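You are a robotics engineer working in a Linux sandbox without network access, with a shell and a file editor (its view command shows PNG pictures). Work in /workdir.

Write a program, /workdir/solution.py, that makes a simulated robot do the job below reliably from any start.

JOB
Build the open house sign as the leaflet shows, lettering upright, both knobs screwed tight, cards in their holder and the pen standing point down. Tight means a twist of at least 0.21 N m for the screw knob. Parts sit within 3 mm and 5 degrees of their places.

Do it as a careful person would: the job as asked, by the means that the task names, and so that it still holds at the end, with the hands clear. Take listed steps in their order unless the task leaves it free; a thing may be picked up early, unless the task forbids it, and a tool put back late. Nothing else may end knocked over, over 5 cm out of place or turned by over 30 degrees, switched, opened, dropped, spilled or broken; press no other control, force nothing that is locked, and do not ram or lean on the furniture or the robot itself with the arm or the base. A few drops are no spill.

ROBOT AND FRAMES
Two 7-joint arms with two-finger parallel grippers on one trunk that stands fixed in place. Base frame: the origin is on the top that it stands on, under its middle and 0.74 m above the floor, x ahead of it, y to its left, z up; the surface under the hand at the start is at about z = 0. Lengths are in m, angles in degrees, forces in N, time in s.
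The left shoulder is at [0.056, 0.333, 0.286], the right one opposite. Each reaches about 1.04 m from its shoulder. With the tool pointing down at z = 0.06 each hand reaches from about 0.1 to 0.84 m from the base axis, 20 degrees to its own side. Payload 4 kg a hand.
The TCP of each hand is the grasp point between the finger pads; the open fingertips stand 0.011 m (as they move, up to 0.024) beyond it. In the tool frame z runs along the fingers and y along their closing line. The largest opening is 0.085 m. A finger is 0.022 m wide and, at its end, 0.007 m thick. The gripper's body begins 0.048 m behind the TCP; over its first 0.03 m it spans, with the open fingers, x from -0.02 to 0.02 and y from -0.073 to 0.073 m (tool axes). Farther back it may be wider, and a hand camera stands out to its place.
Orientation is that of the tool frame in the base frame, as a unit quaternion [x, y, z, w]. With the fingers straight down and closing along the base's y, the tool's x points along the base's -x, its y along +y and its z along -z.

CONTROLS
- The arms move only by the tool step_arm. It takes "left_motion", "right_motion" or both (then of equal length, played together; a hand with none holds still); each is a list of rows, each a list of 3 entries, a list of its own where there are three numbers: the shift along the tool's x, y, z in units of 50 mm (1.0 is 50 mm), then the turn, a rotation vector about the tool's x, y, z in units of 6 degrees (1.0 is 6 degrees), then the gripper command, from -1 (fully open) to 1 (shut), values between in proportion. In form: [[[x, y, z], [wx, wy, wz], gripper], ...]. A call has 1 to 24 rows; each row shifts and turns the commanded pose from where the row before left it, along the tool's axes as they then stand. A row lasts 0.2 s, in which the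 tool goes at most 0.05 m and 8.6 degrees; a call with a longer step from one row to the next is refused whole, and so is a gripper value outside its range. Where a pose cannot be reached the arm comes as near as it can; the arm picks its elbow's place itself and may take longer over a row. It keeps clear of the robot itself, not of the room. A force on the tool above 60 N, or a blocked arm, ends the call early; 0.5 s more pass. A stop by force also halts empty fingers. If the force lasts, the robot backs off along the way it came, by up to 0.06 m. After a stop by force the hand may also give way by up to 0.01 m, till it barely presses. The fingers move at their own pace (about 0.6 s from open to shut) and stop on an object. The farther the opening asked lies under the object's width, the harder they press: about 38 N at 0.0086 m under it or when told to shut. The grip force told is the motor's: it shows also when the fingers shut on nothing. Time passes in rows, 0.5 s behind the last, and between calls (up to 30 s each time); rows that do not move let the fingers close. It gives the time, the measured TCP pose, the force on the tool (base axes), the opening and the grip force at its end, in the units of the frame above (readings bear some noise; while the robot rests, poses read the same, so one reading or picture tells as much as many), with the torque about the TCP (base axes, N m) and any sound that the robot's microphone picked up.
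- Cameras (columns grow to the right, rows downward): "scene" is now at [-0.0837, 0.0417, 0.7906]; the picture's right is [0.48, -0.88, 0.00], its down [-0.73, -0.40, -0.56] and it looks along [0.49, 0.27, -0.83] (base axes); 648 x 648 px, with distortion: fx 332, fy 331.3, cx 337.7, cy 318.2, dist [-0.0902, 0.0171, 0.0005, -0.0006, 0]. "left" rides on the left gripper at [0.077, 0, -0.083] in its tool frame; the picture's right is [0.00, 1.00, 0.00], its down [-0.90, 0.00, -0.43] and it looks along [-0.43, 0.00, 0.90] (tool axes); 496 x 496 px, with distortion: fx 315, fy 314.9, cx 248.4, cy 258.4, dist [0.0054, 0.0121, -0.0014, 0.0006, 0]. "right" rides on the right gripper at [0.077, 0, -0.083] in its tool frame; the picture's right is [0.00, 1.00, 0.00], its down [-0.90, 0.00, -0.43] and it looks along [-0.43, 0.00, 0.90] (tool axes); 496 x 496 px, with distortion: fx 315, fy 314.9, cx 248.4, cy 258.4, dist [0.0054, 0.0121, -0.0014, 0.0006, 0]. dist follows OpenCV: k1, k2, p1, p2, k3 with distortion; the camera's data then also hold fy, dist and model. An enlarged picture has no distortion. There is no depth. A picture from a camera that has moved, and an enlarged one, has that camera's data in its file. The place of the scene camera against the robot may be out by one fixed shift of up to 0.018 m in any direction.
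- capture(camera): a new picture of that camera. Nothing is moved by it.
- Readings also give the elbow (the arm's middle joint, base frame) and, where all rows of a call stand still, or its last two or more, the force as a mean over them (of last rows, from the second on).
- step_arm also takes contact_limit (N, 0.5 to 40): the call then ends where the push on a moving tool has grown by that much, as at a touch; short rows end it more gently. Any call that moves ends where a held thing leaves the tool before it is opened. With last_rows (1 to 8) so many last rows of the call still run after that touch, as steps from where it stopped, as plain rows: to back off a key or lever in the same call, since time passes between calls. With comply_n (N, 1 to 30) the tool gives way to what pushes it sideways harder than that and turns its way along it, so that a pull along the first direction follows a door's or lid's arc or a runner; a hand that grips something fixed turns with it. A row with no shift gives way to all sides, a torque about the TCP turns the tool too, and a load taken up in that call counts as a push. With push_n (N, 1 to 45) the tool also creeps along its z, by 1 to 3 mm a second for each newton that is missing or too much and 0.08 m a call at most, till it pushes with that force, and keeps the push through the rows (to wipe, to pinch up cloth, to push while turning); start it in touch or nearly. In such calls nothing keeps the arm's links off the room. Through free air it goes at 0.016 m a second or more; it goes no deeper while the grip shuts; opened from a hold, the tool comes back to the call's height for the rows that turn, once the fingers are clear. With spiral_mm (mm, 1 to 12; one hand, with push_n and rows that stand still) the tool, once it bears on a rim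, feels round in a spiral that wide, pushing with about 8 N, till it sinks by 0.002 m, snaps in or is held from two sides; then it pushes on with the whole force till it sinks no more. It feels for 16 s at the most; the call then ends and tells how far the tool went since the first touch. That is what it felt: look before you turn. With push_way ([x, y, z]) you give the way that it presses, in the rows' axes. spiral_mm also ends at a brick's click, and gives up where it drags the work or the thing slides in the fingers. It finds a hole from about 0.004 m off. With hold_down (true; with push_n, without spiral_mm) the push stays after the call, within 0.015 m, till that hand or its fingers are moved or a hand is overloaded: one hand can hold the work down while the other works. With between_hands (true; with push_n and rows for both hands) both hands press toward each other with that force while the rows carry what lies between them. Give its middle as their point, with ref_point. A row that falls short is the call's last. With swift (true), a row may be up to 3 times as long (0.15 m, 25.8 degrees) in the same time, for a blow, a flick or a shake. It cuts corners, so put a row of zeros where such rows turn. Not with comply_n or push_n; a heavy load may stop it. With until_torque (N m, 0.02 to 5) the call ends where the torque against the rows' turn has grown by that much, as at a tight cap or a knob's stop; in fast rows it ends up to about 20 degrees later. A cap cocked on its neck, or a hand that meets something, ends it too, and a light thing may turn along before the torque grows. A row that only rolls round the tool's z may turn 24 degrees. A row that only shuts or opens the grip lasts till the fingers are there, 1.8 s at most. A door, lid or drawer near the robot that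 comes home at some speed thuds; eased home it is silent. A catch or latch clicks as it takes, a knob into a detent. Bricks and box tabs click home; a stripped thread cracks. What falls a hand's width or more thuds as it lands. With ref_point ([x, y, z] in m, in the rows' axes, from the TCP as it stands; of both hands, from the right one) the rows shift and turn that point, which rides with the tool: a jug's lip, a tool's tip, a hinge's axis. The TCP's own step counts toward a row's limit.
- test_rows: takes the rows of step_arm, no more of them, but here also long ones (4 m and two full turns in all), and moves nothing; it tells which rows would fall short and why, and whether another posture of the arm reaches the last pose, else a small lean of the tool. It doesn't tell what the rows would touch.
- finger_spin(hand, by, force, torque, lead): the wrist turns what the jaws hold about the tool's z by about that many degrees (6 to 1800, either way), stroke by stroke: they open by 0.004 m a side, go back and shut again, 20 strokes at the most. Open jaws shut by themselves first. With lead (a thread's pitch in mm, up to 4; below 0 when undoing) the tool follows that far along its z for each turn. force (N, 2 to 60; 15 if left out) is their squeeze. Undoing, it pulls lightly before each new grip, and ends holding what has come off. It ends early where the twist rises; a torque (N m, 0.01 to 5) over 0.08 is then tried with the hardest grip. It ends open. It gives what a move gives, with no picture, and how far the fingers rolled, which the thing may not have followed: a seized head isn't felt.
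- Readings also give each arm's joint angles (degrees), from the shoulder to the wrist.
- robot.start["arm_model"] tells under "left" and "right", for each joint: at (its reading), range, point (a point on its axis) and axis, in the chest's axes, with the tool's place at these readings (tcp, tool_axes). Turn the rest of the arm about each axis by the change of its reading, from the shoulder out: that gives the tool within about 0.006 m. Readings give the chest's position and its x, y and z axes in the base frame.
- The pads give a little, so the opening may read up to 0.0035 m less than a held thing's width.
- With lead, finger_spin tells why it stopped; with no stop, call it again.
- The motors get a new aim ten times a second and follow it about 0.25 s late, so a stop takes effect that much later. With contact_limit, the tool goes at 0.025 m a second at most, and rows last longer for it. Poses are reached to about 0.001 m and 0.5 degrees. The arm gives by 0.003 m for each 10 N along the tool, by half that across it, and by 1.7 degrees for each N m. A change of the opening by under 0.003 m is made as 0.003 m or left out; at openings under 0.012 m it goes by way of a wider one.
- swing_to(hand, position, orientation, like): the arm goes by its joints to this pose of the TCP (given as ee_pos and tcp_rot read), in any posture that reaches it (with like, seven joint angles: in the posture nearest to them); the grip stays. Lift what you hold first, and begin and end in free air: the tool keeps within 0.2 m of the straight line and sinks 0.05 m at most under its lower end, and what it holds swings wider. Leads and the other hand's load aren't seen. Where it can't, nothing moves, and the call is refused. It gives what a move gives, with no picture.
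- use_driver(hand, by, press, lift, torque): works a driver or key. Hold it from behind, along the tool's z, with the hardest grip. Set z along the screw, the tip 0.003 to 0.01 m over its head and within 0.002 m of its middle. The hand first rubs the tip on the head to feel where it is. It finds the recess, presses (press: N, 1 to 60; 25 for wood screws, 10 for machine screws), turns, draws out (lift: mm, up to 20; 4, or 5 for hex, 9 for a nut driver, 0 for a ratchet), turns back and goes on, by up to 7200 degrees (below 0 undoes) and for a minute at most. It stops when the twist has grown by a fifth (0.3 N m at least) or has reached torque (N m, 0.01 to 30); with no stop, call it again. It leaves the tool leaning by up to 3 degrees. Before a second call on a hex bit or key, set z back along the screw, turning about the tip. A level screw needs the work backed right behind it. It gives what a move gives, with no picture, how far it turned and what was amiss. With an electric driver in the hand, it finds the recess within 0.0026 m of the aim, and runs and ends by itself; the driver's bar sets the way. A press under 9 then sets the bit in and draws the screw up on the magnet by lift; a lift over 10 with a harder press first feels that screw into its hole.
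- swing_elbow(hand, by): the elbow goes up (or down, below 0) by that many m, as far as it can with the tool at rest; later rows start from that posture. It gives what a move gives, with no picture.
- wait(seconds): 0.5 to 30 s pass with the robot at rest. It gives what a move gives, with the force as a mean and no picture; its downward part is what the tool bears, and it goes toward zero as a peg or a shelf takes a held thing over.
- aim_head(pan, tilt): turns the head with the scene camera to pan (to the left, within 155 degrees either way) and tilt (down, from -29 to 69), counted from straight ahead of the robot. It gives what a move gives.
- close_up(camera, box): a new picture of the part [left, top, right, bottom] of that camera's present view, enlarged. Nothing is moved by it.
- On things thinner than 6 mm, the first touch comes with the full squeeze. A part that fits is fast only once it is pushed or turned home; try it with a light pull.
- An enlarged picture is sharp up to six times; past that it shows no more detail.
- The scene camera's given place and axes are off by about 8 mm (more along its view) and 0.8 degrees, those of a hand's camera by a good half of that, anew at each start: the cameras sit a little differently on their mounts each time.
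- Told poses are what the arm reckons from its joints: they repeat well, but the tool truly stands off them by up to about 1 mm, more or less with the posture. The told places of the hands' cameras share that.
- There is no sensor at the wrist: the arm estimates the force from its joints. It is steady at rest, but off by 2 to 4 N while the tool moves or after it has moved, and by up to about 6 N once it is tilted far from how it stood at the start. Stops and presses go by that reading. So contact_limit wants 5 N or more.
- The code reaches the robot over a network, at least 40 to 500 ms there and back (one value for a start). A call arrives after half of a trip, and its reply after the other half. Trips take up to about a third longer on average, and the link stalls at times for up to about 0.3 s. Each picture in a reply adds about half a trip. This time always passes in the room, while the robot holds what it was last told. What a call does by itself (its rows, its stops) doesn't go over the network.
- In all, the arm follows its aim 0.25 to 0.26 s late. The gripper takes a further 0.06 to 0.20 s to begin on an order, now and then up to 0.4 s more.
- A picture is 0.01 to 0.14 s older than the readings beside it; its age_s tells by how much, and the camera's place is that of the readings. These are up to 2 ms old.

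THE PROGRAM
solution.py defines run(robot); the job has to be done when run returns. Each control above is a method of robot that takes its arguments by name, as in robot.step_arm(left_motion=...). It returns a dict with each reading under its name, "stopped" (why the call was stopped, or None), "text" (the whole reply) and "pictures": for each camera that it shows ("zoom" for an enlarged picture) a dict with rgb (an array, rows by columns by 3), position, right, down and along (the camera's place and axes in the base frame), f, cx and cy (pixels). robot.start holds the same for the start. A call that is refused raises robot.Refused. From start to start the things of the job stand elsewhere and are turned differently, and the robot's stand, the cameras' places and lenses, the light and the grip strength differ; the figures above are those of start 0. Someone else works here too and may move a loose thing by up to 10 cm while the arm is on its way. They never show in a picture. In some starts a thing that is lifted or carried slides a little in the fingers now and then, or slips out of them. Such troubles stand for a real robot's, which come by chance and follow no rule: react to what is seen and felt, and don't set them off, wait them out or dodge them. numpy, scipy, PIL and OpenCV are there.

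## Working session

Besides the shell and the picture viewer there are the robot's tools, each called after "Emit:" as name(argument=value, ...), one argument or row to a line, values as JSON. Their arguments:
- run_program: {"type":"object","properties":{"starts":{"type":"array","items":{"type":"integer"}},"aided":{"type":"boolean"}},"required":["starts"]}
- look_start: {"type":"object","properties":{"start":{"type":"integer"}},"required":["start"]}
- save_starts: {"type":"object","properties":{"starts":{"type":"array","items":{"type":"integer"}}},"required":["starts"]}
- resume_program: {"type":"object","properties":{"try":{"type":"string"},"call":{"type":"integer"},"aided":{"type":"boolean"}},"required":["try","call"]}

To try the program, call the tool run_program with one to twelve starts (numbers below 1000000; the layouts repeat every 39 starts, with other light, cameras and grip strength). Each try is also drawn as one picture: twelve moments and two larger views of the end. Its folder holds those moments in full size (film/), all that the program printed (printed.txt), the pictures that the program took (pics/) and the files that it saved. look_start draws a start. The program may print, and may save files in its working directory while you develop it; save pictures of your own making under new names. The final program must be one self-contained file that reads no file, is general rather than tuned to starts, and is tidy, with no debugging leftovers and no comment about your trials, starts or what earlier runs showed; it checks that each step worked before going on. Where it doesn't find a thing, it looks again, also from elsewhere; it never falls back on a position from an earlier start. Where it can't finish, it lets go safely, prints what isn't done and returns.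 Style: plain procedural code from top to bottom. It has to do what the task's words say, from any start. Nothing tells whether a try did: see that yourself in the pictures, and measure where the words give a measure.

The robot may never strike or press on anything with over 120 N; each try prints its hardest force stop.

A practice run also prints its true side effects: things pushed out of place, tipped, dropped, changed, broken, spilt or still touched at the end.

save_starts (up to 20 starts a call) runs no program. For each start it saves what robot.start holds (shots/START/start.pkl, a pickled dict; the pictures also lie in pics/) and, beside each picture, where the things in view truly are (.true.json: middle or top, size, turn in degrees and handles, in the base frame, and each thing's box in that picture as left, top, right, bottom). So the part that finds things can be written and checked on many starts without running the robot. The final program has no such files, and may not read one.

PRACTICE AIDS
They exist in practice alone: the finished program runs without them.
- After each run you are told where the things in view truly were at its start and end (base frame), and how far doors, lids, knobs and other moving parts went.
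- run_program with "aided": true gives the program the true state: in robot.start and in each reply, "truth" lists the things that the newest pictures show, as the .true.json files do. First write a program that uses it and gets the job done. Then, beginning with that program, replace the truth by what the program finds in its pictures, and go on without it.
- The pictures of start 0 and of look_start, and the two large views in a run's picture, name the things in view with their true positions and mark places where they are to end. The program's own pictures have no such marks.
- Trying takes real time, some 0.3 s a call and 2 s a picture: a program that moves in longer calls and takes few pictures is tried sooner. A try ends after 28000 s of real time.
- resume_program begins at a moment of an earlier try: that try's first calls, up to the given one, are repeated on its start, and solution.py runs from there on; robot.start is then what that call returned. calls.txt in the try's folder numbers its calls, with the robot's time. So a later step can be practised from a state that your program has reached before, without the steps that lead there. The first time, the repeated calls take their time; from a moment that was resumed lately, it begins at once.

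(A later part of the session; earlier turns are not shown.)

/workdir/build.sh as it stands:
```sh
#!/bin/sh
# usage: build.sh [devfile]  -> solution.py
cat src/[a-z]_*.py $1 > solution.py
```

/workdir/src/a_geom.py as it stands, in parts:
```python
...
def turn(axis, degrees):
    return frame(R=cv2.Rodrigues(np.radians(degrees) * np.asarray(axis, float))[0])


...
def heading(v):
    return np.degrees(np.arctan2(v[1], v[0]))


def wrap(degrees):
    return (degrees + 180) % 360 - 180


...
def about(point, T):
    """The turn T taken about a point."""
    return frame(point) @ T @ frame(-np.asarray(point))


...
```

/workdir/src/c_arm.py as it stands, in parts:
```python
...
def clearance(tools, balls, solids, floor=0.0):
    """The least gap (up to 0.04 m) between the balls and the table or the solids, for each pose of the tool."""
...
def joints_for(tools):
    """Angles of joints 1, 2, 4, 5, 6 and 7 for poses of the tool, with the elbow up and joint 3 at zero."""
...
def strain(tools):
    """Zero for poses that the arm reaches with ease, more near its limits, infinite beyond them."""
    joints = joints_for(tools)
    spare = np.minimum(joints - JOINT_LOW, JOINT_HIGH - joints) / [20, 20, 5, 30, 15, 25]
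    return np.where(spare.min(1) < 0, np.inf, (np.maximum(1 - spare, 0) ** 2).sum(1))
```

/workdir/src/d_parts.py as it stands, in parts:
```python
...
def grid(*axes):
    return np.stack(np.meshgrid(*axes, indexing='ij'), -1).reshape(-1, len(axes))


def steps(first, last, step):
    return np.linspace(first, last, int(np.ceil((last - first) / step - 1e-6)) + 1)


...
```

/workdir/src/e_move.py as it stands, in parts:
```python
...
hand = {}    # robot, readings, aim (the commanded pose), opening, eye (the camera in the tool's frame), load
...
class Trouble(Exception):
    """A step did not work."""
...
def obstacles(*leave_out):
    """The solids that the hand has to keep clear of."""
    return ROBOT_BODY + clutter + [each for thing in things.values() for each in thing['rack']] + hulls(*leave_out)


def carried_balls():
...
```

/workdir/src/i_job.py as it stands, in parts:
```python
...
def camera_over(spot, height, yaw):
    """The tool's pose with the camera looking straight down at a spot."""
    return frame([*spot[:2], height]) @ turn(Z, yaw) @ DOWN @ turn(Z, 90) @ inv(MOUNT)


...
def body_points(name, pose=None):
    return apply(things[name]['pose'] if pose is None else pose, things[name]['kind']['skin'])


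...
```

```bash
cd /workdir && cat src/i_job.py dev.py off.py
```

```text
# ---------------------------------------------------------------- looking closely

def camera_over(spot, height, yaw):
    """The tool's pose with the camera looking straight down at a spot."""
    return frame([*spot[:2], height]) @ turn(Z, yaw) @ DOWN @ turn(Z, 90) @ inv(MOUNT)


def look_from(tool, points=None):
    travel(tool)
    settle()
    return look(points)


def look_around(round_number):
    """Pictures of the whole work area in front of the left arm; each round from other places."""
    turn_by, radius = [(0, 0.36), (20, 0.3), (-20, 0.42)][round_number % 3]
    views = []
    for bearing, yaw in ((50, -90), (3, 180), (-50, 90)):
        spot = SHOULDER + apply(turn(Z, bearing + turn_by), (radius + 0.04 * (bearing != 3)) * X)
        views.append(look_from(camera_over(spot, 0.55, yaw + turn_by)))
    return views


def body_points(name, pose=None):
    return apply(things[name]['pose'] if pose is None else pose, things[name]['kind']['skin'])


def survey():
    """Finds the mat, the base, the camera's true place on the hand, the parts and whatever else stands about."""
    for round_number in range(3):
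        views = look_around(round_number)
        hand.update(eye=MOUNT, tint=None, blur=0.005)
        things['base']['pose'] = None
        if not spot('mat', views, SHOULDER + 0.3 * X, 0.3):
            continue
        hand['tint'] = mat_tint(views)
        calibrate([dict(view, image=view['tint'][..., :2].copy(), faint=0.1) for view in views], ['mat'], 0.007, 0.03)
        if spot('base', views, things['mat']['pose'][:3, 3], 0.35) and calibrate(views, ['mat', 'base'], 0.003, 0.005) > 0.6:
            break
    else:
        raise Trouble('the mat and the base were not found')
    base = things['base']['pose']
    for name in list(things)[2:]:
        spot(name, views, things['mat']['pose'][:3, 3], 0.5)
        note_rack(name)
    facing = heading(base[:3, 0])
    near = [look_from(camera_over(base[:3, 3], 0.29, facing + yaw), body_points('base')) for yaw in (90, 180, -90)]
    calibrate(near + views, ['base'], 0.003, 0.004)
    calibrate(near + views, ['base'], 0.002, 0.001)
    hand['blur'] = 0.0015
    for name in list(things)[2:]:
        if things[name]['pose'] is None:
            find_again(name)
    clutter[:] = find_clutter(views)


def note_rack(name):
    """A part that stands upright and was never moved stands in its rack, if its kind has one."""
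    thing = things[name]
    if thing['kind']['rack'] and not thing['moved'] and thing['pose'] is not None and thing['pose'][2, 2] > 0.99:
        if name.endswith(('strip', 'panel')) and thing['pose'][:3, 0] @ things['base']['pose'][:3, 0] < 0:
            thing['pose'] = thing['pose'] @ turn(Z, 180)
        thing['rack'] = placed(thing['pose'], thing['kind']['rack'])
        thing['home'] = make_place(thing['pose'], max(S[2, 3] + half[2] for S, half in thing['rack']) - body_points(name)[:, 2].min())


def find_again(name):
    """Looks for a thing that is not where it was thought to be: there from above, then everywhere."""
    last = things[name]['pose']
    things[name]['pose'] = None
    if last is not None:
        at = apply(last, things[name]['kind']['middle'])
        out = at[:2] - SHOULDER[:2]
        view = look_from(camera_over(SHOULDER[:2] + unit(out) * max(norm(out), 0.3), 0.45, heading(out) + 180))
        if spot(name, [view], at, 0.2):
            return
    for round_number in range(3):
        if spot(name, look_around(round_number), things['mat']['pose'][:3, 3], 0.55):
            return
    raise Trouble('the %s was not found' % name)


def inspect(name):
    """Measures a thing from where the hand is now. Tells whether it was seen."""
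    thing = things[name]
    kind, expected = thing['kind'], thing['pose']
    settle()
    view = look(body_points(name), 0.012 if thing['sure'] else 0.03)
    share = paint = 0
    if thing['sure']:
        pose, share, paint = best_fit(name, [expected], [view], [0.002] * 3 + [2] * 3, 0.003)
    if share < 0.7 or paint < 0.3:
        found = search(name, [view], kind['lies'], apply(expected, kind['middle']), 0.04)
        starts = [expected] + [pose for score, pose in found[:2] if score > 0.6 * found[0][0]]
        starts = starts[len(starts) > 1 and len(kind['lookalikes']) > 10:][:1 if len(kind['lookalikes']) > 10 else 3]
        guesses = [guess for start in starts for guess in lookalikes(kind, start)]
        pose, share, paint = best_fit(name, guesses, [view], [0.004] * 3 + [6] * 3, 0.005)
        pose, share, paint = best_fit(name, [pose], [view], [0.003] * 3 + [4] * 3, 0.002)
    if share < 0.5 or paint < 0.25:
        return False
    thing.update(pose=pose, sure=True)
    note_rack(name)
    return True


def measure_load(hosts=()):
    """Measures how the part sits in the fingers, and gives the shift by which its hosts look to be off."""
    name, within = hand['load']
    thing = things[name]
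    settle()
    check_load()
    thing['pose'] = tool_pose() @ within
    view = look(body_points(name), 0.022)
    tool, sigma = view['tool'], [0.002, 0.0004, 0.002, 0.4, 2, 0.4]
    pose, share, _ = best_fit(name, [tool @ within], [view], sigma, 0.003, tool)
    if share < 0.7:
        slips = [nudge([x, 0, z, 0, a, 0]) for x, z, a in grid([-0.006, 0, 0.006], [0, 0.006, 0.012], [-16, -8, 0, 8, 16])]
        pose, share, _ = best_fit(name, [tool @ slip @ within for slip in slips], [view], sigma, 0.004, tool)
    if share < 0.45:
        raise Trouble('the %s is not seen in the hand' % name)
    thing['pose'] = pose
    hand['load'] = name, inv(tool) @ pose
    jobs = [(view, things[host]['kind'], lambda x, T=things[host]['pose']: into_camera(view) @ shifted(T, x),
             screens(view, host)) for host in hosts]
    shift, tally = fit(jobs, [0.001, 0.001, 0], 0.002)
    return shift if tally[:, 1].sum() > 0.5 * tally[:, 0].sum() else np.zeros(3)


# ---------------------------------------------------------------- taking and placing

def check_load():
    name = hand['load'][0]
    if abs(hand['readings']['left_grip_width'] - things[name]['width']) > 0.0035:
        raise Trouble('the %s is not rightly in the fingers' % name)


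def hover_over(name, tool, width):
    """The tool's pose raised until the fingers are well above a part."""
    lowest = apply(tool, balls_at(width)[:, :3])[:, 2].min()
    return shifted(tool, Z * (body_points(name)[:, 2].max() + 0.028 - lowest))


def take(name, goals):
    """Goes over a part, measures it, grips it and lifts it. Gives the place where it is to go."""
    thing, onward, seen = things[name], {}, False
    if thing['pose'] is None:
        find_again(name)
    for _ in range(6):
        plan = plan_move(name, goals, onward)
        width = thing['kind']['widths'][plan['grasp']]
        hover = hover_over(name, plan['tool'], width)
        hover = raised(shifted(hover, plan['start']['way'][-1] * [1, 1, 0]), plan['tool'][2, 3] + plan['start']['way'][-1, 2])
        off = offset(inv(hand['aim']) @ hover)
        if seen and norm(off[:3]) < 0.025 and norm(off[3:]) < 16:
            break
        hand['opening'] = min(width + PICK_PLAY, WIDEST)
        travel(hover)
        seen = inspect(name)
        if not seen:
            find_again(name)
    else:
        raise Trouble('the %s could not be measured' % name)
    thing['doubts'] = thing['doubts'] + 2.0 * (norm((thing['kind']['grasps'] - thing['kind']['grasps'][plan['grasp']]).reshape(-1, 16)) < 0.3)
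    hand['opening'] = min(width + PICK_PLAY, WIDEST)
    way = [shifted(plan['tool'], shift) for shift in plan['start']['way']]
    move([hover] + way[:1:-1])
    stopped = follow(way[1::-1], contact_limit=10)
    if norm(hand['aim'][:3, 3] - plan['tool'][:3, 3]) > 0.002:
        thing['sure'] = False
        raise Trouble('the fingers met something on the way to the %s: %s' % (name, stopped))
    thing.update(width=width, moved=True)
    hand['load'] = name, inv(plan['tool']) @ thing['pose']
    set_opening(0)
    check_load()
    move(way[1:], pace=0.015)
    return plan['place']


def holding_at(pose):
    return pose @ inv(hand['load'][1])


def lower_into(place, shift):
    """Lowers the part to its seat. Gives how far short of the seat it stopped."""
    seat = shifted(place['pose'], shift)
    if place['entry'] > 0.04:
        if follow([holding_at(shifted(seat, Z * (place['entry'] - 0.036)))], contact_limit=7):
            return place['entry']
        before = hand['load'][1]
        measure_load()
        if norm(offset(inv(before) @ hand['load'][1])[3:]) > 2:
            return place['entry']
    follow([holding_at(shifted(seat, -0.003 * Z))], contact_limit=7)
    return (tool_pose() @ hand['load'][1])[2, 3] - seat[2, 3]


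def put(name, place):
    """Carries the part to a place, lines it up, lowers it and lets go."""
    way = place['way']
    travel(holding_at(shifted(place['pose'], way[-1] + 0.006 * Z)))
    if len(way) > 2:
        move([holding_at(shifted(place['pose'], way[1] + 0.006 * Z))], pace=0.015)
    for attempt, feel in enumerate([(0, 0, 0), (0, 0, 0), (0, 0.001, 0), (0, -0.001, 0), (0.001, 0, 0), (-0.001, 0, 0)]):
        shift = measure_load(place['hosts']) + feel
        if place_for_load([place]) is None:
            raise Trouble('the %s has slipped too far in the fingers' % name)
        above = holding_at(shifted(place['pose'], shift + way[1] - 0.004 * Z))
        move([raised(above, hand['aim'][2, 3]), above], pace=0.01)
        settle()
        shift[:2] += np.clip((above[:3, 3] - tool_pose()[:3, 3])[:2], -0.002, 0.002)
        short = lower_into(place, shift)
        check_load()
        if short < (0.003 if place['entry'] < 0.01 else 0.3 * min(place['entry'], 0.02)) or not place['entry']:
            return
        move([raised(hand['aim'], above[2, 3] + 0.008)], pace=0.015)
    raise Trouble('the %s does not go in' % name)


def let_go(place):
    """Opens the fingers and leaves along the place's way."""
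    name, within = hand['load']
    things[name].update(pose=tool_pose() @ within, sure=True)
    set_opening(things[name]['width'] + RELEASE_PLAY)
    hand['load'] = None
    way = [shifted(hand['aim'], shift) for shift in place['way'][1:]]
    top = hover_over(name, way[-1], things[name]['width'])[2, 3]
    move(way + [raised(way[-1], top)], pace=0.02)


def screw_tight(name):
    """Turns the knob down on its stud until the twist is enough."""
    for _ in range(4):
        hand['readings'] = hand['robot'].finger_spin(hand='left', by=1800, force=20, torque=0.28, lead=1.25)
        hand['aim'] = tool_pose()
        if hand['readings']['stopped']:
            break


def in_place(name, goals):
    """The goal at which a part sits, or None."""
    kind, pose = things[name]['kind'], things[name]['pose']
    for goal in goals:
        for twin in kind['twins']:
            there = goal['pose'] @ twin
            turned = angle(pose[:3, 2], there[:3, 2]) if kind['twins'] is ALL_ROUND else norm(offset(inv(there) @ pose)[3:])
            if norm(apply(pose, kind['middle']) - apply(there, kind['middle'])) < 0.0028 and turned < 4:
                return goal
    return None


def recover(name):
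    """After a trouble: lets go of a part that is not rightly held, and gets the hand out into free air."""
    settle()
    hand['aim'] = tool_pose()
    if hand['load'] and abs(hand['readings']['left_grip_width'] - things[name]['width']) > 0.0035:
        things[name].update(pose=tool_pose() @ hand['load'][1], sure=False)
        hand['load'] = None
        set_opening(max(hand['readings']['left_grip_width'], things[name]['width']) + RELEASE_PLAY)
    follow([shifted(hand['aim'], 0.04 * Z)], pace=0.015, contact_limit=15)


def bring(name, goals, done):
    """Brings a part to one of the goals, by way of rests if need be, until done() says so."""
    thing = things[name]
    for _ in range(9):
        try:
            if hand['load']:
                fallback = [thing['home']] if 'home' in thing else resting_places(name, thing['kind']['rests'])
                place = place_for_load(fallback)
            else:
                wanted = take(name, goals)
                measure_load()
                place = place_for_load([wanted]) or place_for_load(goals)
            if place is None:
                raise Trouble('the %s cannot be put down as it is held' % name)
            put(name, place)
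            if place['axial']:
                screw_tight(name)
            let_go(place)
            if not inspect(name):
                find_again(name)
            elif done():
                return
        except Trouble as trouble:
            print('%s; trying again' % trouble)
            recover(name)
    raise Trouble('the %s is not in its place' % name)


# ---------------------------------------------------------------- the job

def goals_for(name):
    """Where a part belongs, going by the parts that are already in the sign."""
    base = things['base']['pose']
    posts = ('first post', 'second post')
    if name in posts:
        seats = [base @ frame([POST_X, -POST_Y, 0]), base @ frame([POST_X, POST_Y, 0]) @ turn(Z, 180)]
        other = things[posts[name == posts[0]]]['pose']
        return [make_place(seat, 0.017, ['base']) for seat in seats if norm(seat[:3, 3] - other[:3, 3]) > 0.02]
    tops = [apply(things[post]['pose'], POST_HEIGHT * Z) for post in posts]
    if name.endswith('knob'):
        other = things['second knob' if name == 'first knob' else 'first knob']['pose']
        return [make_place(frame([*top[:2], base[2, 3] + POST_HEIGHT + 0.01]), 0.01, [post, 'rail'], axial=True)
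                for post, top in zip(posts, tops) if norm(top - other[:3, 3]) > 0.03]
    if name == 'pen':
        return [make_place(base @ frame(PEN_HOLE), 0.026, ['base'])]
    if name in ('holder', 'cards'):
        seat, entry, host = base @ frame(RECESS), 0.006, 'base'
        if name == 'cards':
            holder = things['holder']['pose']
            seat, entry, host = frame([*apply(holder, 0.028 * Z)[:2], seat[2, 3] + 0.003], base[:3, :3]), 0.025, 'holder'
        return [make_place(seat @ turn(Y, -lean), entry, [host], -0.02 * base[:3, 0], 0.2 * lean ** 2)
                for lean in (0, 2.5, 5)]
    height = {'green strip': 0, 'red panel': 0.03, 'blue strip': 0.116, 'rail': POST_HEIGHT}[name]
    line = (tops[1] - tops[0]) * np.sign((tops[1] - tops[0]) @ base[:3, 1])
    seat = frame([*np.mean(tops, 0)[:2], base[2, 3] + height]) @ turn(Z, heading(line) - 90)
    return [make_place(seat, POST_HEIGHT + 0.02 - height, posts)]


def run(robot):
    hand.update(robot=robot, readings=robot.start, opening=WIDEST, load=None, eye=MOUNT, tint=None, blur=0.005)
    hand['aim'] = tool_pose()
    things.update({name: dict(kind=kind, pose=None, rack=[], sure=False, moved=False, doubts=0.0)
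                   for name, kind in make_kit().items()})
    order = ['first post', 'second post', 'green strip', 'red panel', 'blue strip', 'rail',
             'first knob', 'second knob', 'holder', 'cards', 'pen']
    try:
        park_right_arm()
        move([raised(hand['aim'], 0.42)])
        survey()
        for name in ('first knob', 'second knob'):
            bring(name, resting_places(name, UPRIGHT), lambda: things[name]['pose'][2, 2] > 0.98)
        while order:
            goals = goals_for(order[0])
            bring(order[0], goals, lambda: in_place(order[0], goals))
            order.pop(0)
    except Trouble as trouble:
        print('Stopped: %s. Not in place: %s.' % (trouble, ', '.join(order)))
    follow([raised(hand['aim'], 0.38)], contact_limit=20)

# ================= development hooks
import pickle, time, os, traceback
OUT=open('log.txt','w'); np.set_printoptions(precision=2,suppress=True,linewidth=220)
DEV=dict(calls=0,truth=[],n=0,pics=0)
TRUE={'first post':'grooved post','second post':'grooved post','green strip':'green sign strip','red panel':'red sign panel','blue strip':'blue sign strip','rail':'cap rail','first knob':'screw knob','second knob':'screw knob','holder':'card holder','cards':'business card pack','pen':'guest pen','base':'sign base'}
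def say(*a): print('%3d %5.1f'%(DEV['calls'],hand['readings']['t']),*a,file=OUT,flush=True)
def brief(name,pose):
    k=things[name]['kind']; m=apply(pose,k['middle']+([0,0,0.0015] if 'post' in name else 0))
    s='(%.4f %.4f %.4f y%.1f t%.1f)'%(*m,heading(pose[:3,1]),angle(pose[:3,2],Z))
    c=[t for t in DEV['truth'] if t['name']==TRUE.get(name)]
    if c:
        t=min(c,key=lambda t:norm(m-t['centre'])); s+=' err%s T[y%g t%g]'%(((m-t['centre'])*1e3).round(1),t['yaw'],t['tilt'])
    return s
def mm(T): return (offset(T)*[1e3,1e3,1e3,1,1,1]).round(1)
class Spy:
    def __init__(s,r): s.r=r; s.start=r.start; s.Refused=r.Refused
    def __getattr__(s,k):
        def f(**a):
            try: out=getattr(s.r,k)(**a)
            except s.r.Refused as e: DEV['calls']+=1; say('REFUSED',k,e); raise
            DEV['calls']+=1
            if out.get('truth'): DEV['truth']=out['truth']
            if k=='close_up': DEV['pics']+=1
            if out.get('stopped'): say('   stop:',k,out['stopped'][:110],'F',out.get('left_wrist_force'),'w',out.get('left_grip_width'))
            if k=='finger_spin': say('   spin:',[l for l in out['text'].split('\n') if not l.startswith(('right','chest','head','left_j','left_el','left_tcp'))])
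            if k=='swing_to': say('   swing',hand['readings']['left_joint angles'],'->',out['left_joint angles'])
            snd=[v for kk,v in out.items() if 'sound' in kk or 'heard' in kk]
            if snd: say('   SOUND',snd)
            return out
        return f
def hook(name,after=None,before=None):
    f=globals()[name]
    def g(*a,**k):
        if before: before(*a,**k)
        t=time.process_time()
        try: r=f(*a,**k)
        except Trouble as e:
            if not getattr(e,'said',0): say('TROUBLE in',name,':',e); e.said=1
            raise
        DEV['dt']=time.process_time()-t
        if after: after(r,*a,**k)
        return r
    globals()[name]=g
_make_view=make_view
def make_view(picture,width):
    v=_make_view(picture,width); v['id']=DEV['calls']; v['width']=width; return v
def state():
    return dict(things={n:{k:v for k,v in t.items() if k!='kind'} for n,t in things.items()},clutter=list(clutter),hand={k:v for k,v in hand.items() if k not in('robot','readings')},width=hand['readings']['left_grip_width'],truth=DEV['truth'],call=DEV['calls'])
REC=[]
def fit_after(r,name,guesses,views,sigma,reach,axes=None):
    if len(views)==1: say('   fit',name,'pic',views[0]['id'],'n',len(guesses),'share %.2f paint %.2f'%r[1:],brief(name,r[0]),'%.1fs'%DEV['dt'])
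    REC.append(dict(state(),what='fit',name=name,result=r,guesses=guesses,views=[(v['id'],v['width']) for v in views],sigma=sigma,reach=reach,axes=axes))
hook('best_fit',fit_after)
hook('spot',lambda r,name,*a:say('spot',name,r and brief(name,things[name]['pose']),'%.1fs'%DEV['dt']))
hook('calibrate',lambda r,*a:say('calibrate %.2f'%r,mm(inv(MOUNT)@hand['eye']),brief('base',things['base']['pose']) if things['base']['pose'] is not None else ''))
def tl(T): return '(%.3f %.3f %.3f lean %.0f cam %.0f)'%(*T[:3,3],angle(T[:3,2],-Z),heading(T[:3,0]))
def plan_after(r,name,goals,onward):
    say('plan',name,'cost %.1f'%r['cost'],'tool',tl(r['tool']),'grasp',mm(things[name]['kind']['grasps'][r['grasp']])[:3],'to',r['place']['pose'][:3,3].round(3).tolist(),'t%.0f'%angle(r['place']['pose'][:3,2],Z),'%.1fs'%DEV['dt'])
hook('plan_move',plan_after,lambda name,goals,onward:REC.append(dict(state(),what='plan',name=name,goals=goals)))
def ml_before(*a): DEV['within']=hand['load'][1]
hook('measure_load',lambda r,*a:say('load moved',mm(hand['load'][1]@inv(DEV['within'])),'host shift',(r*1e3).round(1),'w',hand['readings']['left_grip_width']),ml_before)
hook('lower_into',lambda r,*a:say('lowered short %.1f'%(r*1e3),tl(tool_pose()),'F',hand['readings']['left_wrist_force']))
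hook('bring',None,lambda name,*a:say('=== bring',name))
hook('set_opening',lambda r,w:say('grip %.3f -> %.4f'%(w,r),hand['readings']['left_finger_force']))
hook('in_place',lambda r,name,goals:say('in place' if r else 'NOT IN PLACE',name,mm(inv(min(goals,key=lambda g:norm(g['pose'][:3,3]-things[name]['pose'][:3,3]))['pose'])@things[name]['pose'])))
for _n in ('take','put','move','route','find_again','inspect'): hook(_n)
_run=run
def run(robot):
    try: _run(Spy(robot))
    except Exception: traceback.print_exc(file=OUT); OUT.flush(); raise
    finally: pickle.dump(REC,open('rec.pkl','wb')); say('END cpu %.0f pics %d'%(time.process_time(),DEV['pics']))
# offline helpers: exec(open('off.py').read())
import glob
for f in sorted(glob.glob('/workdir/src/[a-z]_*.py')): exec(compile(open(f).read(),f,'exec'))
import pickle,json,sys,time
from PIL import Image
np.set_printoptions(precision=3,suppress=True,linewidth=200)
hand.update(eye=MOUNT,blur=0.004,tint=None,load=None)
def loadpic(path):
    p=json.load(open(path[:-4]+'.json')); p['rgb']=np.array(Image.open(path).convert('RGB')); return p
def rgb_of(view): return (view['image']*5)**2-10
def overlay(view,items,scale=1,step=4):
    rgb=rgb_of(view)
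    im=np.clip(rgb*(220/np.percentile(rgb,99))*(0.6+0.4*view['open'][...,None]),0,255).astype(np.uint8)
    im=cv2.resize(im,None,fx=scale,fy=scale,interpolation=cv2.INTER_CUBIC)
    for model,M,screens in items:
        pts,al=edge_points(view,model,M,screens,step)
        for u,v in (project(view,apply(M,pts))+0.5)*scale-0.5: cv2.circle(im,(int(u*16),int(v*16)),10,(0,255,255),-1,cv2.LINE_AA,4)
    return im
def show_all(view,scale=1,step=4):
    return overlay(view,[(t['kind'],into_camera(view)@t['pose'],screens(view,n)) for n,t in things.items() if t['pose'] is not None],scale,step)
def tile(ims,cols,out,size=None):
    if size: ims=[cv2.resize(m,(size,size),interpolation=cv2.INTER_AREA) for m in ims]
    h,w=ims[0].shape[:2]; W=np.zeros((h*((len(ims)+cols-1)//cols),w*cols,3),np.uint8)
    for i,m in enumerate(ims): W[h*(i//cols):h*(i//cols+1),w*(i%cols):w*(i%cols+1)]=m
    Image.fromarray(W).save(out)
def brief(name,pose):
    k=things[name]['kind']; m=apply(pose,k['middle'])
    return '(%.4f %.4f %.4f yaw %.1f tilt %.1f)'%(*m,heading(pose[:3,1]),angle(pose[:3,2],Z))
```

```bash
cd /workdir && cat runs/009_start7/calls.txt; ls runs/009_start7 runs/009_start7/pics; cat > t5.py <<'E'
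exec(open('off.py').read())
for B in [(0.245,0.34),(0.245,0.39),(0.245,0.44),(0.295,0.34),(0.295,0.39),(0.295,0.44)]:
  for h in (0.29,):
    print(B,h)
    for yaw in (0,45,90,135,180,-135,-90,-45):
        T=camera_over(B,h,yaw)
        print('  ',yaw,T[:3,3].round(3),joints_for(T[None])[0].round(0),strain(T[None]).round(1))
E
python t5.py
```

```text
1 4.4 s step_arm
2 5.6 s step_arm
3 9.0 s step_arm
4 10.1 s swing_to
5 11.2 s wait
6 11.3 s close_up
7 16.3 s step_arm
8 17.4 s wait
9 17.4 s close_up
10 22.2 s step_arm
11 23.2 s wait
12 23.3 s close_up
13 34.2 s step_arm
14 36.4 s swing_to
15 37.5 s wait
16 37.5 s close_up
17 41.5 s step_arm
18 50.0 s step_arm
runs/009_start7:
calls.txt
film
film.png
log.txt
pics
printed.txt
rec.pkl
solution.py

runs/009_start7/pics:
000_left.json
000_left.png
000_right.json
000_right.png
000_scene.json
000_scene.png
008_zoom.json
008_zoom.png
012_zoom.json
012_zoom.png
016_zoom.json
016_zoom.png
021_zoom.json
021_zoom.png
(0.245, 0.34) 0.29
   0 [0.279 0.34  0.182] [  2.  18. 117.  -1.  70. 178.] [inf]
   45 [0.269 0.364 0.182] [-19.  16. 121. -12.  67. 161.] [inf]
   90 [0.245 0.374 0.182] [-38.   7. 133. -23.  58. 144.] [0.2]
   135 [0.221 0.364 0.182] [-53.  -8. 148. -34.  49. 123.] [inf]
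   180 [0.211 0.34  0.182] [ 58. -42. 158.  27.  53. -73.] [inf]
   -135 [0.221 0.316 0.182] [  69.  -11.  150.   28.   56. -134.] [inf]
   -90 [0.245 0.306 0.182] [  46.    6.  135.   20.   60. -150.] [0.4]
   -45 [0.269 0.316 0.182] [  24.   15.  122.   10.   67. -165.] [inf]
(0.245, 0.39) 0.29
   0 [0.279 0.39  0.182] [  -6.   19.  117.    3.   70. -176.] [inf]
   45 [0.269 0.414 0.182] [-26.  18. 117.  -8.  69. 166.] [inf]
   90 [0.245 0.424 0.182] [-46.  12. 127. -20.  62. 149.] [0.4]
   135 [0.221 0.414 0.182] [-62.  -1. 142. -32.  51. 130.] [inf]
   180 [0.211 0.39  0.182] [-50. -26. 156. -33.  37.  75.] [inf]
   -135 [0.221 0.366 0.182] [  57.  -19.  154.   31.   55. -122.] [inf]
   -90 [0.245 0.356 0.182] [  37.    2.  139.   24.   57. -143.] [0.4]
   -45 [0.269 0.366 0.182] [  15.   13.  125.   14.   65. -159.] [inf]
(0.245, 0.44) 0.29
   0 [0.279 0.44  0.182] [ -14.   20.  114.    6.   71. -170.] [inf]
   45 [0.269 0.464 0.182] [-33.  21. 113.  -5.  71. 171.] [inf]
   90 [0.245 0.474 0.182] [-52.  16. 121. -17.  65. 152.] [0.6]
   135 [0.221 0.464 0.182] [-68.   5. 136. -30.  54. 134.] [0.]
   180 [0.211 0.44  0.182] [-68. -14. 152. -39.  39.  98.] [inf]
   -135 [0.221 0.416 0.182] [ 28. -24. 156.  35.  46. -97.] [inf]
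   -90 [0.245 0.406 0.182] [  24.   -1.  142.   29.   54. -135.] [inf]
   -45 [0.269 0.416 0.182] [   6.   13.  126.   18.   63. -152.] [0.6]
(0.295, 0.34) 0.29
   0 [0.329 0.34  0.182] [  2.  24. 108.  -1.  73. 178.] [inf]
   45 [0.319 0.364 0.182] [-16.  21. 113. -13.  69. 158.] [inf]
   90 [0.295 0.374 0.182] [-32.  12. 127. -25.  58. 139.] [0.1]
   135 [0.271 0.364 0.182] [-40.  -4. 145. -39.  43. 114.] [inf]
   180 [0.261 0.34  0.182] [ 13. -24. 156.  13.  24. -24.] [inf]
   -135 [0.271 0.316 0.182] [  52.   -6.  146.   35.   48. -122.] [inf]
   -90 [0.295 0.306 0.182] [  39.   10.  129.   23.   59. -144.] [0.2]
   -45 [0.319 0.316 0.182] [  21.   20.  114.   11.   69. -162.] [inf]
(0.295, 0.39) 0.29
   0 [0.329 0.39  0.182] [  -5.   24.  108.    2.   74. -176.] [inf]
   45 [0.319 0.414 0.182] [-23.  23. 110. -10.  72. 163.] [inf]
   90 [0.295 0.424 0.182] [-40.  15. 122. -22.  62. 143.] [0.2]
   135 [0.271 0.414 0.182] [-50.   2. 139. -36.  47. 122.] [0.3]
   180 [0.261 0.39  0.182] [-26. -19. 154. -27.  24.  49.] [inf]
   -135 [0.271 0.366 0.182] [  37.  -11.  150.   38.   44. -111.] [inf]
   -90 [0.295 0.356 0.182] [  30.    8.  133.   27.   56. -138.] [0.]
   -45 [0.319 0.366 0.182] [  13.   19.  116.   14.   68. -156.] [0.9]
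(0.295, 0.44) 0.29
   0 [0.329 0.44  0.182] [ -12.   25.  106.    5.   74. -171.] [inf]
   45 [0.319 0.464 0.182] [-30.  25. 105.  -7.  74. 168.] [inf]
   90 [0.295 0.474 0.182] [-46.  19. 115. -19.  65. 147.] [0.3]
   135 [0.271 0.464 0.182] [-57.   7. 133. -33.  51. 126.] [0.]
   180 [0.261 0.44  0.182] [-47. -11. 150. -41.  29.  81.] [inf]
   -135 [0.271 0.416 0.182] [ 16. -13. 151.  40.  36. -93.] [inf]
   -90 [0.295 0.406 0.182] [  20.    6.  135.   31.   53. -131.] [0.]
   -45 [0.319 0.416 0.182] [   5.   18.  117.   18.   66. -151.] [0.5]
```

```bash
cd /workdir && python - <<'E'
import re
p='src/i_job.py'; s=open(p).read()
s=s.replace('''def look_from(tool, points=None):''','''def view_of(target, distance, yaw, slant=0):
    """An easy, clear pose of the tool from which the camera looks at a point, turned and slanted about as asked."""
    options = grid(steps(-180, 165, 15), steps(-40, 40, 10))
    tools = np.array([about(target, turn(Z, a) @ turn(Y, b)) @ camera_over(target, target[2] + distance, 0)
                      for a, b in options])
    costs = strain(tools) + (wrap(options[:, 0] - yaw) / 30) ** 2 + ((options[:, 1] - slant) / 15) ** 2
    costs[clearance(tools, carried_balls(), obstacles()) < 0.02] = np.inf
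    if costs.min() == np.inf:
        raise Trouble('there is no place to look from')
    return tools[np.argmin(costs)]


def look_from(tool, points=None):''')
s=s.replace('''    facing = heading(base[:3, 0])
    near = [look_from(camera_over(base[:3, 3], 0.29, facing + yaw), body_points('base')) for yaw in (90, 180, -90)]
''','''    near = [look_from(view_of(base[:3, 3], 0.25, yaw, slant), body_points('base'))
            for yaw, slant in ((90, 0), (180, -30), (-90, 20))]
''')
open(p,'w').write(s)
E
cat > t5.py <<'E'
exec(open('off.py').read())
hand['readings']={'left_grip_width':.085}
for B in [(0.245,0.34),(0.245,0.39),(0.245,0.44),(0.295,0.34),(0.295,0.39),(0.295,0.44)]:
    print(B)
    for yaw,sl in ((90, 0), (180, -30),(180,30),(180,0), (-90, 20),(-90,-20)):
        T=view_of(np.r_[B,.034],.25,yaw,sl)
        print('  ',yaw,sl,T[:3,3].round(3),T[:3,2].round(2),heading(T[:3,0]).round(),joints_for(T[None])[0].round(0),strain(T[None]).round(1))
E
python t5.py
```

```text
(0.245, 0.34)
   90 0 [0.245 0.374 0.176] [ 0.   -0.43 -0.9 ] -90.0 [-38.   8. 134. -24.  57. 145.] [0.2]
   180 -30 [0.287 0.34  0.174] [-0.08  0.   -1.  ] 0.0 [  3.   4. 131.  -0.  49.  -3.] [0.]
   180 30 [0.23  0.396 0.168] [ 0.15 -0.56 -0.81] -75.0 [-58.  15. 135. -30.  60. 155.] [0.7]
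   180 0 [0.262 0.34  0.179] [ 0.1  0.  -1. ] 0.0 [  5.  -8. 141.   1.  41.  -5.] [0.9]
   -90 20 [0.245 0.306 0.176] [-0.    0.43 -0.9 ] 90.0 [  46.    7.  136.   20.   58. -150.] [0.5]
   -90 -20 [0.245 0.357 0.179] [-0.   0.1 -1. ] 90.0 [   9.   -6.  140.    7.   47. -104.] [0.4]
(0.245, 0.39)
   90 0 [0.245 0.424 0.176] [ 0.   -0.43 -0.9 ] -90.0 [-46.  12. 128. -20.  60. 149.] [0.4]
   180 -30 [0.287 0.39  0.174] [-0.08  0.   -1.  ] 0.0 [ -8.   5. 130.   1.  49.   7.] [0.]
   180 30 [0.204 0.431 0.168] [ 0.41 -0.41 -0.81] -45.0 [-80.  11. 141. -36.  55. 152.] [1.5]
   180 0 [0.262 0.39  0.179] [ 0.1  0.  -1. ] 0.0 [-11.  -6. 140.  -2.  41.  13.] [0.5]
   -90 20 [0.245 0.356 0.176] [-0.    0.43 -0.9 ] 90.0 [  37.    3.  140.   25.   56. -144.] [0.6]
   -90 -20 [0.245 0.407 0.179] [-0.   0.1 -1. ] 90.0 [ -7.  -5. 139.   8.  46. -88.] [0.2]
(0.245, 0.44)
   90 0 [0.236 0.473 0.176] [ 0.11 -0.42 -0.9 ] -75.0 [-58.  14. 126. -21.  60. 147.] [0.3]
   180 -30 [0.287 0.44  0.174] [-0.08  0.   -1.  ] 0.0 [-19.   7. 128.   2.  50.  17.] [0.]
   180 30 [0.195 0.469 0.168] [ 0.5  -0.29 -0.81] -30.0 [-89.  11. 141. -39.  54. 150.] [1.3]
   180 0 [0.262 0.44  0.179] [ 0.1  0.  -1. ] 0.0 [-26.  -3. 137.  -4.  41.  28.] [0.]
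   -90 20 [0.26  0.384 0.168] [-0.15  0.56 -0.81] 105.0 [  31.   16.  134.   28.   61. -156.] [0.9]
   -90 -20 [0.245 0.457 0.179] [-0.   0.1 -1. ] 90.0 [-21.  -2. 137.   7.  44. -74.] [0.]
(0.295, 0.34)
   90 0 [0.295 0.374 0.176] [ 0.   -0.43 -0.9 ] -90.0 [-32.  13. 128. -26.  57. 140.] [0.1]
   180 -30 [0.337 0.34  0.174] [-0.08  0.   -1.  ] 0.0 [  3.  10. 124.  -0.  51.  -3.] [0.]
   180 30 [0.266 0.39  0.168] [ 0.29 -0.5  -0.81] -60.0 [-56.  13. 139. -40.  54. 148.] [0.5]
   180 0 [0.312 0.34  0.179] [ 0.1  0.  -1. ] 0.0 [  4.  -1. 135.   1.  40.  -4.] [0.]
   -90 20 [0.295 0.282 0.168] [-0.    0.58 -0.81] 90.0 [  48.   21.  125.   25.   65. -156.] [0.8]
   -90 -20 [0.295 0.357 0.179] [-0.   0.1 -1. ] 90.0 [   7.    1.  133.    8.   47. -102.] [0.]
(0.295, 0.39)
   90 0 [0.295 0.424 0.176] [ 0.   -0.43 -0.9 ] -90.0 [-40.  16. 122. -22.  61. 144.] [0.2]
   180 -30 [0.337 0.39  0.174] [-0.08  0.   -1.  ] 0.0 [ -7.  11. 123.   1.  51.   6.] [0.]
   180 30 [0.254 0.431 0.168] [ 0.41 -0.41 -0.81] -45.0 [-68.  12. 140. -43.  52. 147.] [0.7]
   180 0 [0.312 0.39  0.179] [ 0.1  0.  -1. ] 0.0 [ -9.   1. 134.  -1.  40.  10.] [0.]
   -90 20 [0.295 0.332 0.168] [-0.    0.58 -0.81] 90.0 [  42.   18.  130.   30.   61. -153.] [0.7]
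   -90 -20 [0.295 0.407 0.179] [-0.   0.1 -1. ] 90.0 [ -5.   2. 132.   8.  45. -90.] [0.]
(0.295, 0.44)
   90 0 [0.295 0.474 0.176] [ 0.   -0.43 -0.9 ] -90.0 [-46.  20. 116. -19.  64. 147.] [0.3]
   180 -30 [0.337 0.44  0.174] [-0.08  0.   -1.  ] 0.0 [-16.  12. 121.   2.  51.  15.] [0.]
   180 30 [0.245 0.469 0.168] [ 0.5  -0.29 -0.81] -30.0 [-77.  11. 141. -47.  50. 144.] [1.]
   180 0 [0.287 0.442 0.18 ] [ 0.26 -0.07 -0.96] -15.0 [-35.  -3. 139. -21.  35.  66.] [0.3]
   -90 20 [0.295 0.382 0.168] [-0.    0.58 -0.81] 90.0 [  34.   15.  135.   35.   57. -150.] [0.5]
   -90 -20 [0.295 0.457 0.179] [-0.   0.1 -1. ] 90.0 [-17.   4. 130.   8.  45. -78.] [0.]
```

```bash
cd /workdir && sed -i 's/((90, 0), (180, -30), (-90, 20))/((90, 0), (180, -30), (-90, -10))/' src/i_job.py && ./build.sh dev.py && python -c "import ast;ast.parse(open('solution.py').read())"
```

```text
(no output)
```

Emit:
run_program(
  starts=[7],
  aided=true,
)

```text
start 7: the program ran to its end; ended at 208 s after 132 calls; force stops 0; side effects: none; picture: runs/010_start7/film.png
truly, at the start (base frame, m): grooved post middle [0.455, 0.69, 0.101], turned -90.0 degrees; grooved post middle [0.455, 0.6, 0.101], turned 90.0 degrees; green sign strip middle [0.325, 0.645, 0.023], turned -90.0 degrees; red sign panel middle [0.39, 0.645, 0.051], turned -90.0 degrees; blue sign strip middle [0.26, 0.645, 0.023], turned -90.0 degrees; cap rail middle [0.43, 0.39, 0.025], turned -90.0 degrees; card holder middle [0.207, 0.004, 0.014], turned 148.0 degrees; business card pack middle [0.34, 0.105, 0.034], turned -90.0 degrees; guest pen middle [0.425, 0.155, 0.072], turned -90.0 degrees; screw knob middle [0.229, 0.169, 0.023], turned -148.0 degrees; screw knob middle [0.44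, 0.237, 0.023], turned 60.0 degrees; studio microphone middle [0.45, -0.188, 0.069], turned -90.0 degrees; sign parts board middle [0.355, 0.39, 0.017], turned -90.0 degrees; white lead middle [0.362, -0.203, 0.003]; sign leaflet middle [0.614, 0.402, 0.133], turned -91.0 degrees; sign base middle [0.295, 0.39, 0.021], turned -90.0 degrees
truly, at the end (base frame, m): grooved post middle [0.455, 0.69, 0.101], turned -90.0 degrees; grooved post middle [0.455, 0.6, 0.101], turned 90.0 degrees; green sign strip middle [0.325, 0.645, 0.023], turned -90.0 degrees; red sign panel middle [0.39, 0.645, 0.051], turned -90.0 degrees; blue sign strip middle [0.26, 0.645, 0.023], turned -90.0 degrees; cap rail middle [0.43, 0.39, 0.025], turned -90.0 degrees; card holder middle [0.207, 0.004, 0.014], turned 148.0 degrees; business card pack middle [0.34, 0.105, 0.034], turned -90.0 degrees; guest pen middle [0.425, 0.155, 0.072], turned -90.0 degrees; screw knob middle [0.571, 0.068, 0.015], turned 3.0 degrees; screw knob middle [0.44, 0.239, 0.023], turned 89.0 degrees; desk camera middle [0.45, -0.313, 0.051], turned -90.0 degrees; white plug middle [0.345, -0.322, 0.006], turned 180.0 degrees; white plug middle [0.379, -0.322, 0.006], turned -180.0 degrees; blue plug middle [0.313, -0.322, 0.006], turned 180.0 degrees; studio microphone middle [0.45, -0.188, 0.069], turned -90.0 degrees
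the arm was stopped: stopped in row 3 (left hand): the held thing left the tool; the commanded pose is now the measured one; trying again
there is no way to grip the first knob; trying again
there is no way to grip the first knob; trying again
there is no way to grip the first knob; trying again
there is no way to grip the first knob; trying again
there is no way to grip the first knob; trying again
there is no way to grip the first knob; trying again
there is no way to grip the first knob; trying again
Stopped: the first knob is not in its place. Not in place: first post, second post, green strip, red panel, blue strip, rail, first knob, second knob, holder, cards, pen.
```

```bash
cd /workdir && tail -n +17 runs/010_start7/log.txt | cut -c1-230
```

```text
 12  23.1 spot cards (0.3417 0.1088 0.0349 y89.9 t0.4) err[1.7 3.8 0.9] T[y-90 t0] 0.3s
 14  33.9    swing [-18.4, 17.3, 32.4, 123.1, -27.4, 65.8, 157.8] -> [-43.4, 16.3, 1.3, 122.0, -20.9, 61.9, 148.1]
 21  48.5    swing [21.2, 2.3, 15.0, 134.2, 20.2, 46.9, -110.3] -> [21.2, 2.3, 15.0, 134.1, 20.2, 47.0, -110.2]
 23  50.9 calibrate 0.88 [ 2.3  0.  -2.  -0.1 -0.  -0.3] (0.2955 0.3902 0.0210 y90.1 t0.0) err[0.5 0.2 0. ] T[y-90 t0]
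 23  50.9 calibrate 0.88 [ 2.4  0.  -2.  -0.1 -0.  -0.3] (0.2955 0.3902 0.0210 y90.1 t0.0) err[0.5 0.2 0. ] T[y-90 t0]
 23  50.9 === bring first knob
 23  50.9 plan first knob cost 0.8 tool (0.238 0.170 0.042 lean 15 cam 25) grasp [ 0.   7.2 33.5] to [0.164, 0.681, 0.0] t0 0.2s
 26  55.9    fit first knob pic 26 n 38 share 0.51 paint 0.86 (0.2343 0.1708 0.0274 y24.8 t90.1) err[5.3 1.8 4.4] T[y-148 t90] 0.6s
 26  55.9    fit first knob pic 26 n 1 share 0.52 paint 0.87 (0.2342 0.1707 0.0274 y23.7 t90.1) err[5.2 1.7 4.4] T[y-148 t90] 0.0s
 26  55.9 plan first knob cost 7.3 tool (0.238 0.166 0.041 lean 30 cam -55) grasp [-0.  13.3 25. ] to [0.532, 0.055, 0.0] t0 0.0s
 28  60.2    swing [31.1, 36.4, -22.0, 114.7, 14.8, 62.6, -8.5] -> [46.7, 33.9, 0.3, 115.2, 3.5, 60.8, 5.6]
 30  63.0    fit first knob pic 30 n 1 share 0.40 paint 0.74 (0.2342 0.1710 0.0269 y67.5 t89.6) err[5.2 2.  3.9] T[y-148 t90] 0.1s
 30  63.0    fit first knob pic 30 n 38 share 0.74 paint 0.92 (0.2284 0.1698 0.0220 y-58.3 t91.2) err[-0.6  0.8 -1. ] T[y-148 t90] 0.8s
 30  63.0    fit first knob pic 30 n 1 share 0.74 paint 0.93 (0.2281 0.1701 0.0217 y-10.8 t91.6) err[-0.9  1.1 -1.3] T[y-148 t90] 0.0s
 30  63.0 plan first knob cost 28.7 tool (0.229 0.169 0.035 lean 9 cam -46) grasp [-0.  13.4 19.7] to [0.532, 0.073, 0.015] t90 0.5s
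 33  67.1    fit first knob pic 33 n 1 share 0.79 paint 0.90 (0.2283 0.1698 0.0216 y-13.6 t91.6) err[-0.7  0.8 -1.4] T[y-148 t90] 0.1s
 33  67.1 plan first knob cost 28.5 tool (0.230 0.169 0.035 lean 9 cam -45) grasp [-0.  13.4 19.7] to [0.532, 0.073, 0.015] t90 0.0s
 36  72.1 grip 0.000 -> 0.0295 24.6
 39  74.4    fit first knob pic 39 n 1 share 0.76 paint 0.92 (0.2289 0.1700 0.0654 y-4.9 t91.3) err[-0.1  1.  -0.6] T[y46 t90] 0.1s
 39  74.4 load moved [-0.4  0.5 -1.1 -0.   0.4 -0.1] host shift [0. 0. 0.] w 0.0295
 44  80.5    fit first knob pic 44 n 1 share 0.70 paint 0.92 (0.5328 0.0553 0.0296 y130.0 t89.7) err[-0.2  1.3 -0.4] T[y117 t89] 0.1s
 44  80.5 load moved [ 0.3  0.  -0.3  0.   0.3 -0. ] host shift [0. 0. 0.] w 0.0295
 47  83.0    stop: step_arm stopped in row 1 (left hand): the force on the tool changed by as much as was asked; the commanded pose now li F [0.8, 1.2, -0.5] w 0.0295
 48  85.2 lowered short -0.5 (0.533 0.054 0.027 lean 8 cam -90) F [1.0, 1.2, -0.4]
 49  86.6 grip 0.039 -> 0.0384 0.1
 52  89.2    fit first knob pic 52 n 1 share 0.83 paint 0.94 (0.5329 0.0554 0.0136 y-103.8 t91.1) err[-0.1  1.4 -1.4] T[y177 t90] 0.1s
 52  89.2 plan first knob cost 26.2 tool (0.533 0.056 0.027 lean 1 cam 90) grasp [ 0. 13. 18.] to [0.548, 0.064, 0.015] t90 0.6s
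 55  97.0    swing [50.6, 49.2, 36.3, 82.8, -30.1, 58.6, -97.6] -> [31.4, 45.4, 1.7, 82.0, -0.3, 53.1, -119.8]
 57 100.4    fit first knob pic 57 n 1 share 0.85 paint 0.97 (0.5337 0.0539 0.0144 y177.8 t90.0) err[ 0.7 -0.1 -0.6] T[y177 t90] 0.1s
 57 100.4 plan first knob cost 12.2 tool (0.533 0.044 0.026 lean 45 cam 91) grasp [ 0.  12.  28.4] to [0.532, 0.055, 0.0] t0 0.0s
 60 103.8    swing [52.6, 70.2, 17.8, 42.1, 16.4, 99.3, -133.6] -> [47.1, 70.4, 0.2, 40.8, 30.4, 102.7, -139.4]
 63 107.2    fit first knob pic 63 n 1 share 0.85 paint 0.95 (0.5339 0.0539 0.0135 y-167.8 t90.2) err[ 0.9 -0.1 -1.5] T[y177 t90] 0.1s
 63 107.2 plan first knob cost 26.1 tool (0.534 0.055 0.026 lean 1 cam 90) grasp [ 0. 13. 18.] to [0.548, 0.064, 0.015] t90 0.0s
 66 110.6    swing [21.6, 44.9, -16.0, 82.2, 15.1, 54.3, -131.3] -> [31.1, 43.5, 1.0, 82.6, 0.2, 53.1, -120.0]
 69 114.0    fit first knob pic 69 n 1 share 0.84 paint 0.97 (0.5340 0.0539 0.0144 y178.1 t90.0) err[ 1.  -0.1 -0.6] T[y177 t90] 0.1s
 69 114.0 plan first knob cost 13.0 tool (0.534 0.044 0.026 lean 45 cam 91) grasp [ 0.  12.  28.4] to [0.532, 0.055, 0.0] t0 0.0s
 72 117.4    swing [52.6, 69.5, 17.5, 43.3, 16.8, 98.3, -134.3] -> [47.6, 69.7, 1.5, 42.0, 29.4, 101.4, -139.7]
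 75 120.7    fit first knob pic 75 n 1 share 0.86 paint 0.95 (0.5341 0.0539 0.0135 y-179.3 t90.1) err[ 1.1 -0.1 -1.5] T[y177 t90] 0.1s
 75 120.7 plan first knob cost 27.1 tool (0.533 0.055 0.027 lean 3 cam 90) grasp [ 0. 13. 18.] to [0.548, 0.064, 0.015] t90 0.0s
 78 124.3    swing [22.3, 43.7, -14.8, 84.2, 15.1, 51.8, -132.0] -> [31.5, 42.5, 1.1, 84.5, 1.0, 50.6, -121.1]
 81 127.7    fit first knob pic 81 n 1 share 0.86 paint 0.97 (0.5340 0.0538 0.0144 y178.7 t90.0) err[ 1.  -0.2 -0.6] T[y177 t90] 0.1s
 81 127.7 plan first knob cost 25.6 tool (0.533 0.050 0.027 lean 3 cam 90) grasp [ 0. 13. 22.] to [0.548, 0.064, 0.015] t90 0.0s
 84 133.2 grip 0.000 -> 0.0295 24.7
 87 135.4    fit first knob pic 87 n 1 share 0.79 paint 0.92 (0.5351 0.0534 0.0571 y-173.9 t90.3) err[ 1.1  0.4 -0.9] T[y-177 t90] 0.1s
 87 135.4 load moved [-0.8  0.7 -0.3  0.   0.6  0.2] host shift [0. 0. 0.] w 0.0295
 88 135.4    stop: step_arm stopped in row 3 (left hand): the held thing left the tool; the commanded pose is now the measured one F [-0.6, 0.7, 0.4] w 0.0
 89 137.8 TROUBLE in move : the arm was stopped: stopped in row 3 (left hand): the held thing left the tool; the commanded pose is now the measured one
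 91 140.0 grip 0.039 -> 0.0388 0.2
 92 142.2 plan first knob cost 2.2 tool (0.530 0.039 0.060 lean 46 cam 77) grasp [ 0.   6.4 34. ] to [0.164, 0.681, 0.0] t0 0.2s
 95 146.2    swing [58.3, 60.6, 16.8, 57.5, 24.7, 88.0, -128.3] -> [51.8, 60.3, 1.4, 56.9, 36.1, 91.9, -134.6]
 98 149.6    fit first knob pic 98 n 38 share 0.47 paint 0.90 (0.5710 0.0606 0.0186 y95.2 t2.4) err[ 0.  -7.4  3.6] T[y3 t90] 0.5s
 98 149.6    fit first knob pic 98 n 1 share 0.48 paint 0.90 (0.5710 0.0606 0.0187 y95.4 t2.4) err[-0.  -7.4  3.7] T[y3 t90] 0.0s
100 155.3    swing [-3.7, 14.9, -43.5, 92.8, 17.1, 51.5, -14.3] -> [30.0, 10.6, -0.2, 93.7, 0.2, 50.3, -0.3]
102 159.1    fit first knob pic 102 n 1 share 0.66 paint 0.93 (0.5711 0.0650 0.0185 y105.0 t0.1) err[ 0.1 -3.   3.5] T[y3 t90] 0.0s
102 159.1 spot first knob (0.5711 0.0650 0.0185 y105.0 t0.1) err[ 0.1 -3.   3.5] T[y3 t90] 0.1s
102 159.1 plan first knob cost 0.2 tool (0.570 0.066 0.035 lean 8 cam -30) grasp [ 0.   1.7 34.9] to [0.532, 0.055, 0.0] t0 0.1s
105 162.9    fit first knob pic 105 n 38 share 0.50 paint 0.94 (0.5761 0.0631 0.0185 y-175.8 t152.9) err[ 5.1 -4.9  3.5] T[y3 t90] 0.6s
105 162.9    fit first knob pic 105 n 1 share 0.49 paint 0.94 (0.5763 0.0629 0.0191 y-175.2 t153.1) err[ 5.3 -5.1  4.1] T[y3 t90] 0.0s
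108 167.2    fit first knob pic 108 n 1 share 0.28 paint 0.86 (0.5721 0.0745 0.0186 y105.0 t0.0) err[1.1 6.5 3.6] T[y3 t90] 0.0s
108 167.2 spot first knob (0.5721 0.0745 0.0186 y105.0 t0.0) err[1.1 6.5 3.6] T[y3 t90] 0.1s
108 167.2 plan first knob cost 0.2 tool (0.571 0.075 0.035 lean 7 cam -30) grasp [ 0.   1.7 34.9] to [0.532, 0.055, 0.0] t0 0.1s
111 171.0    fit first knob pic 111 n 38 share 0.47 paint 0.93 (0.5738 0.0642 0.0151 y-76.8 t177.7) err[ 2.8 -3.8  0.1] T[y3 t90] 0.6s
111 171.0    fit first knob pic 111 n 1 share 0.46 paint 0.94 (0.5736 0.0643 0.0146 y-76.9 t177.9) err[ 2.6 -3.7 -0.4] T[y3 t90] 0.0s
114 175.3    fit first knob pic 114 n 1 share 0.30 paint 0.81 (0.5732 0.0767 0.0186 y100.0 t0.0) err[2.2 8.7 3.6] T[y3 t90] 0.0s
114 175.3 spot first knob (0.5732 0.0767 0.0186 y100.0 t0.0) err[2.2 8.7 3.6] T[y3 t90] 0.1s
114 175.3 plan first knob cost 0.2 tool (0.572 0.077 0.035 lean 7 cam -20) grasp [ 0.   1.7 34.9] to [0.532, 0.055, 0.0] t0 0.1s
117 179.1    fit first knob pic 117 n 38 share 0.54 paint 0.96 (0.5720 0.0641 0.0169 y-164.0 t153.4) err[ 1.  -3.9  1.9] T[y3 t90] 0.6s
117 179.1    fit first knob pic 117 n 1 share 0.55 paint 0.96 (0.5717 0.0641 0.0161 y-164.9 t153.7) err[ 0.7 -3.9  1.1] T[y3 t90] 0.0s
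117 179.1 TROUBLE in plan_move : there is no way to grip the first knob
119 183.7 TROUBLE in plan_move : there is no way to grip the first knob
121 187.6 TROUBLE in plan_move : there is no way to grip the first knob
123 191.5 TROUBLE in plan_move : there is no way to grip the first knob
125 195.4 TROUBLE in plan_move : there is no way to grip the first knob
127 199.2 TROUBLE in plan_move : there is no way to grip the first knob
129 203.1 TROUBLE in plan_move : there is no way to grip the first knob
131 207.1 TROUBLE in bring : the first knob is not in its place
132 208.1 END cpu 21 pics 25
```

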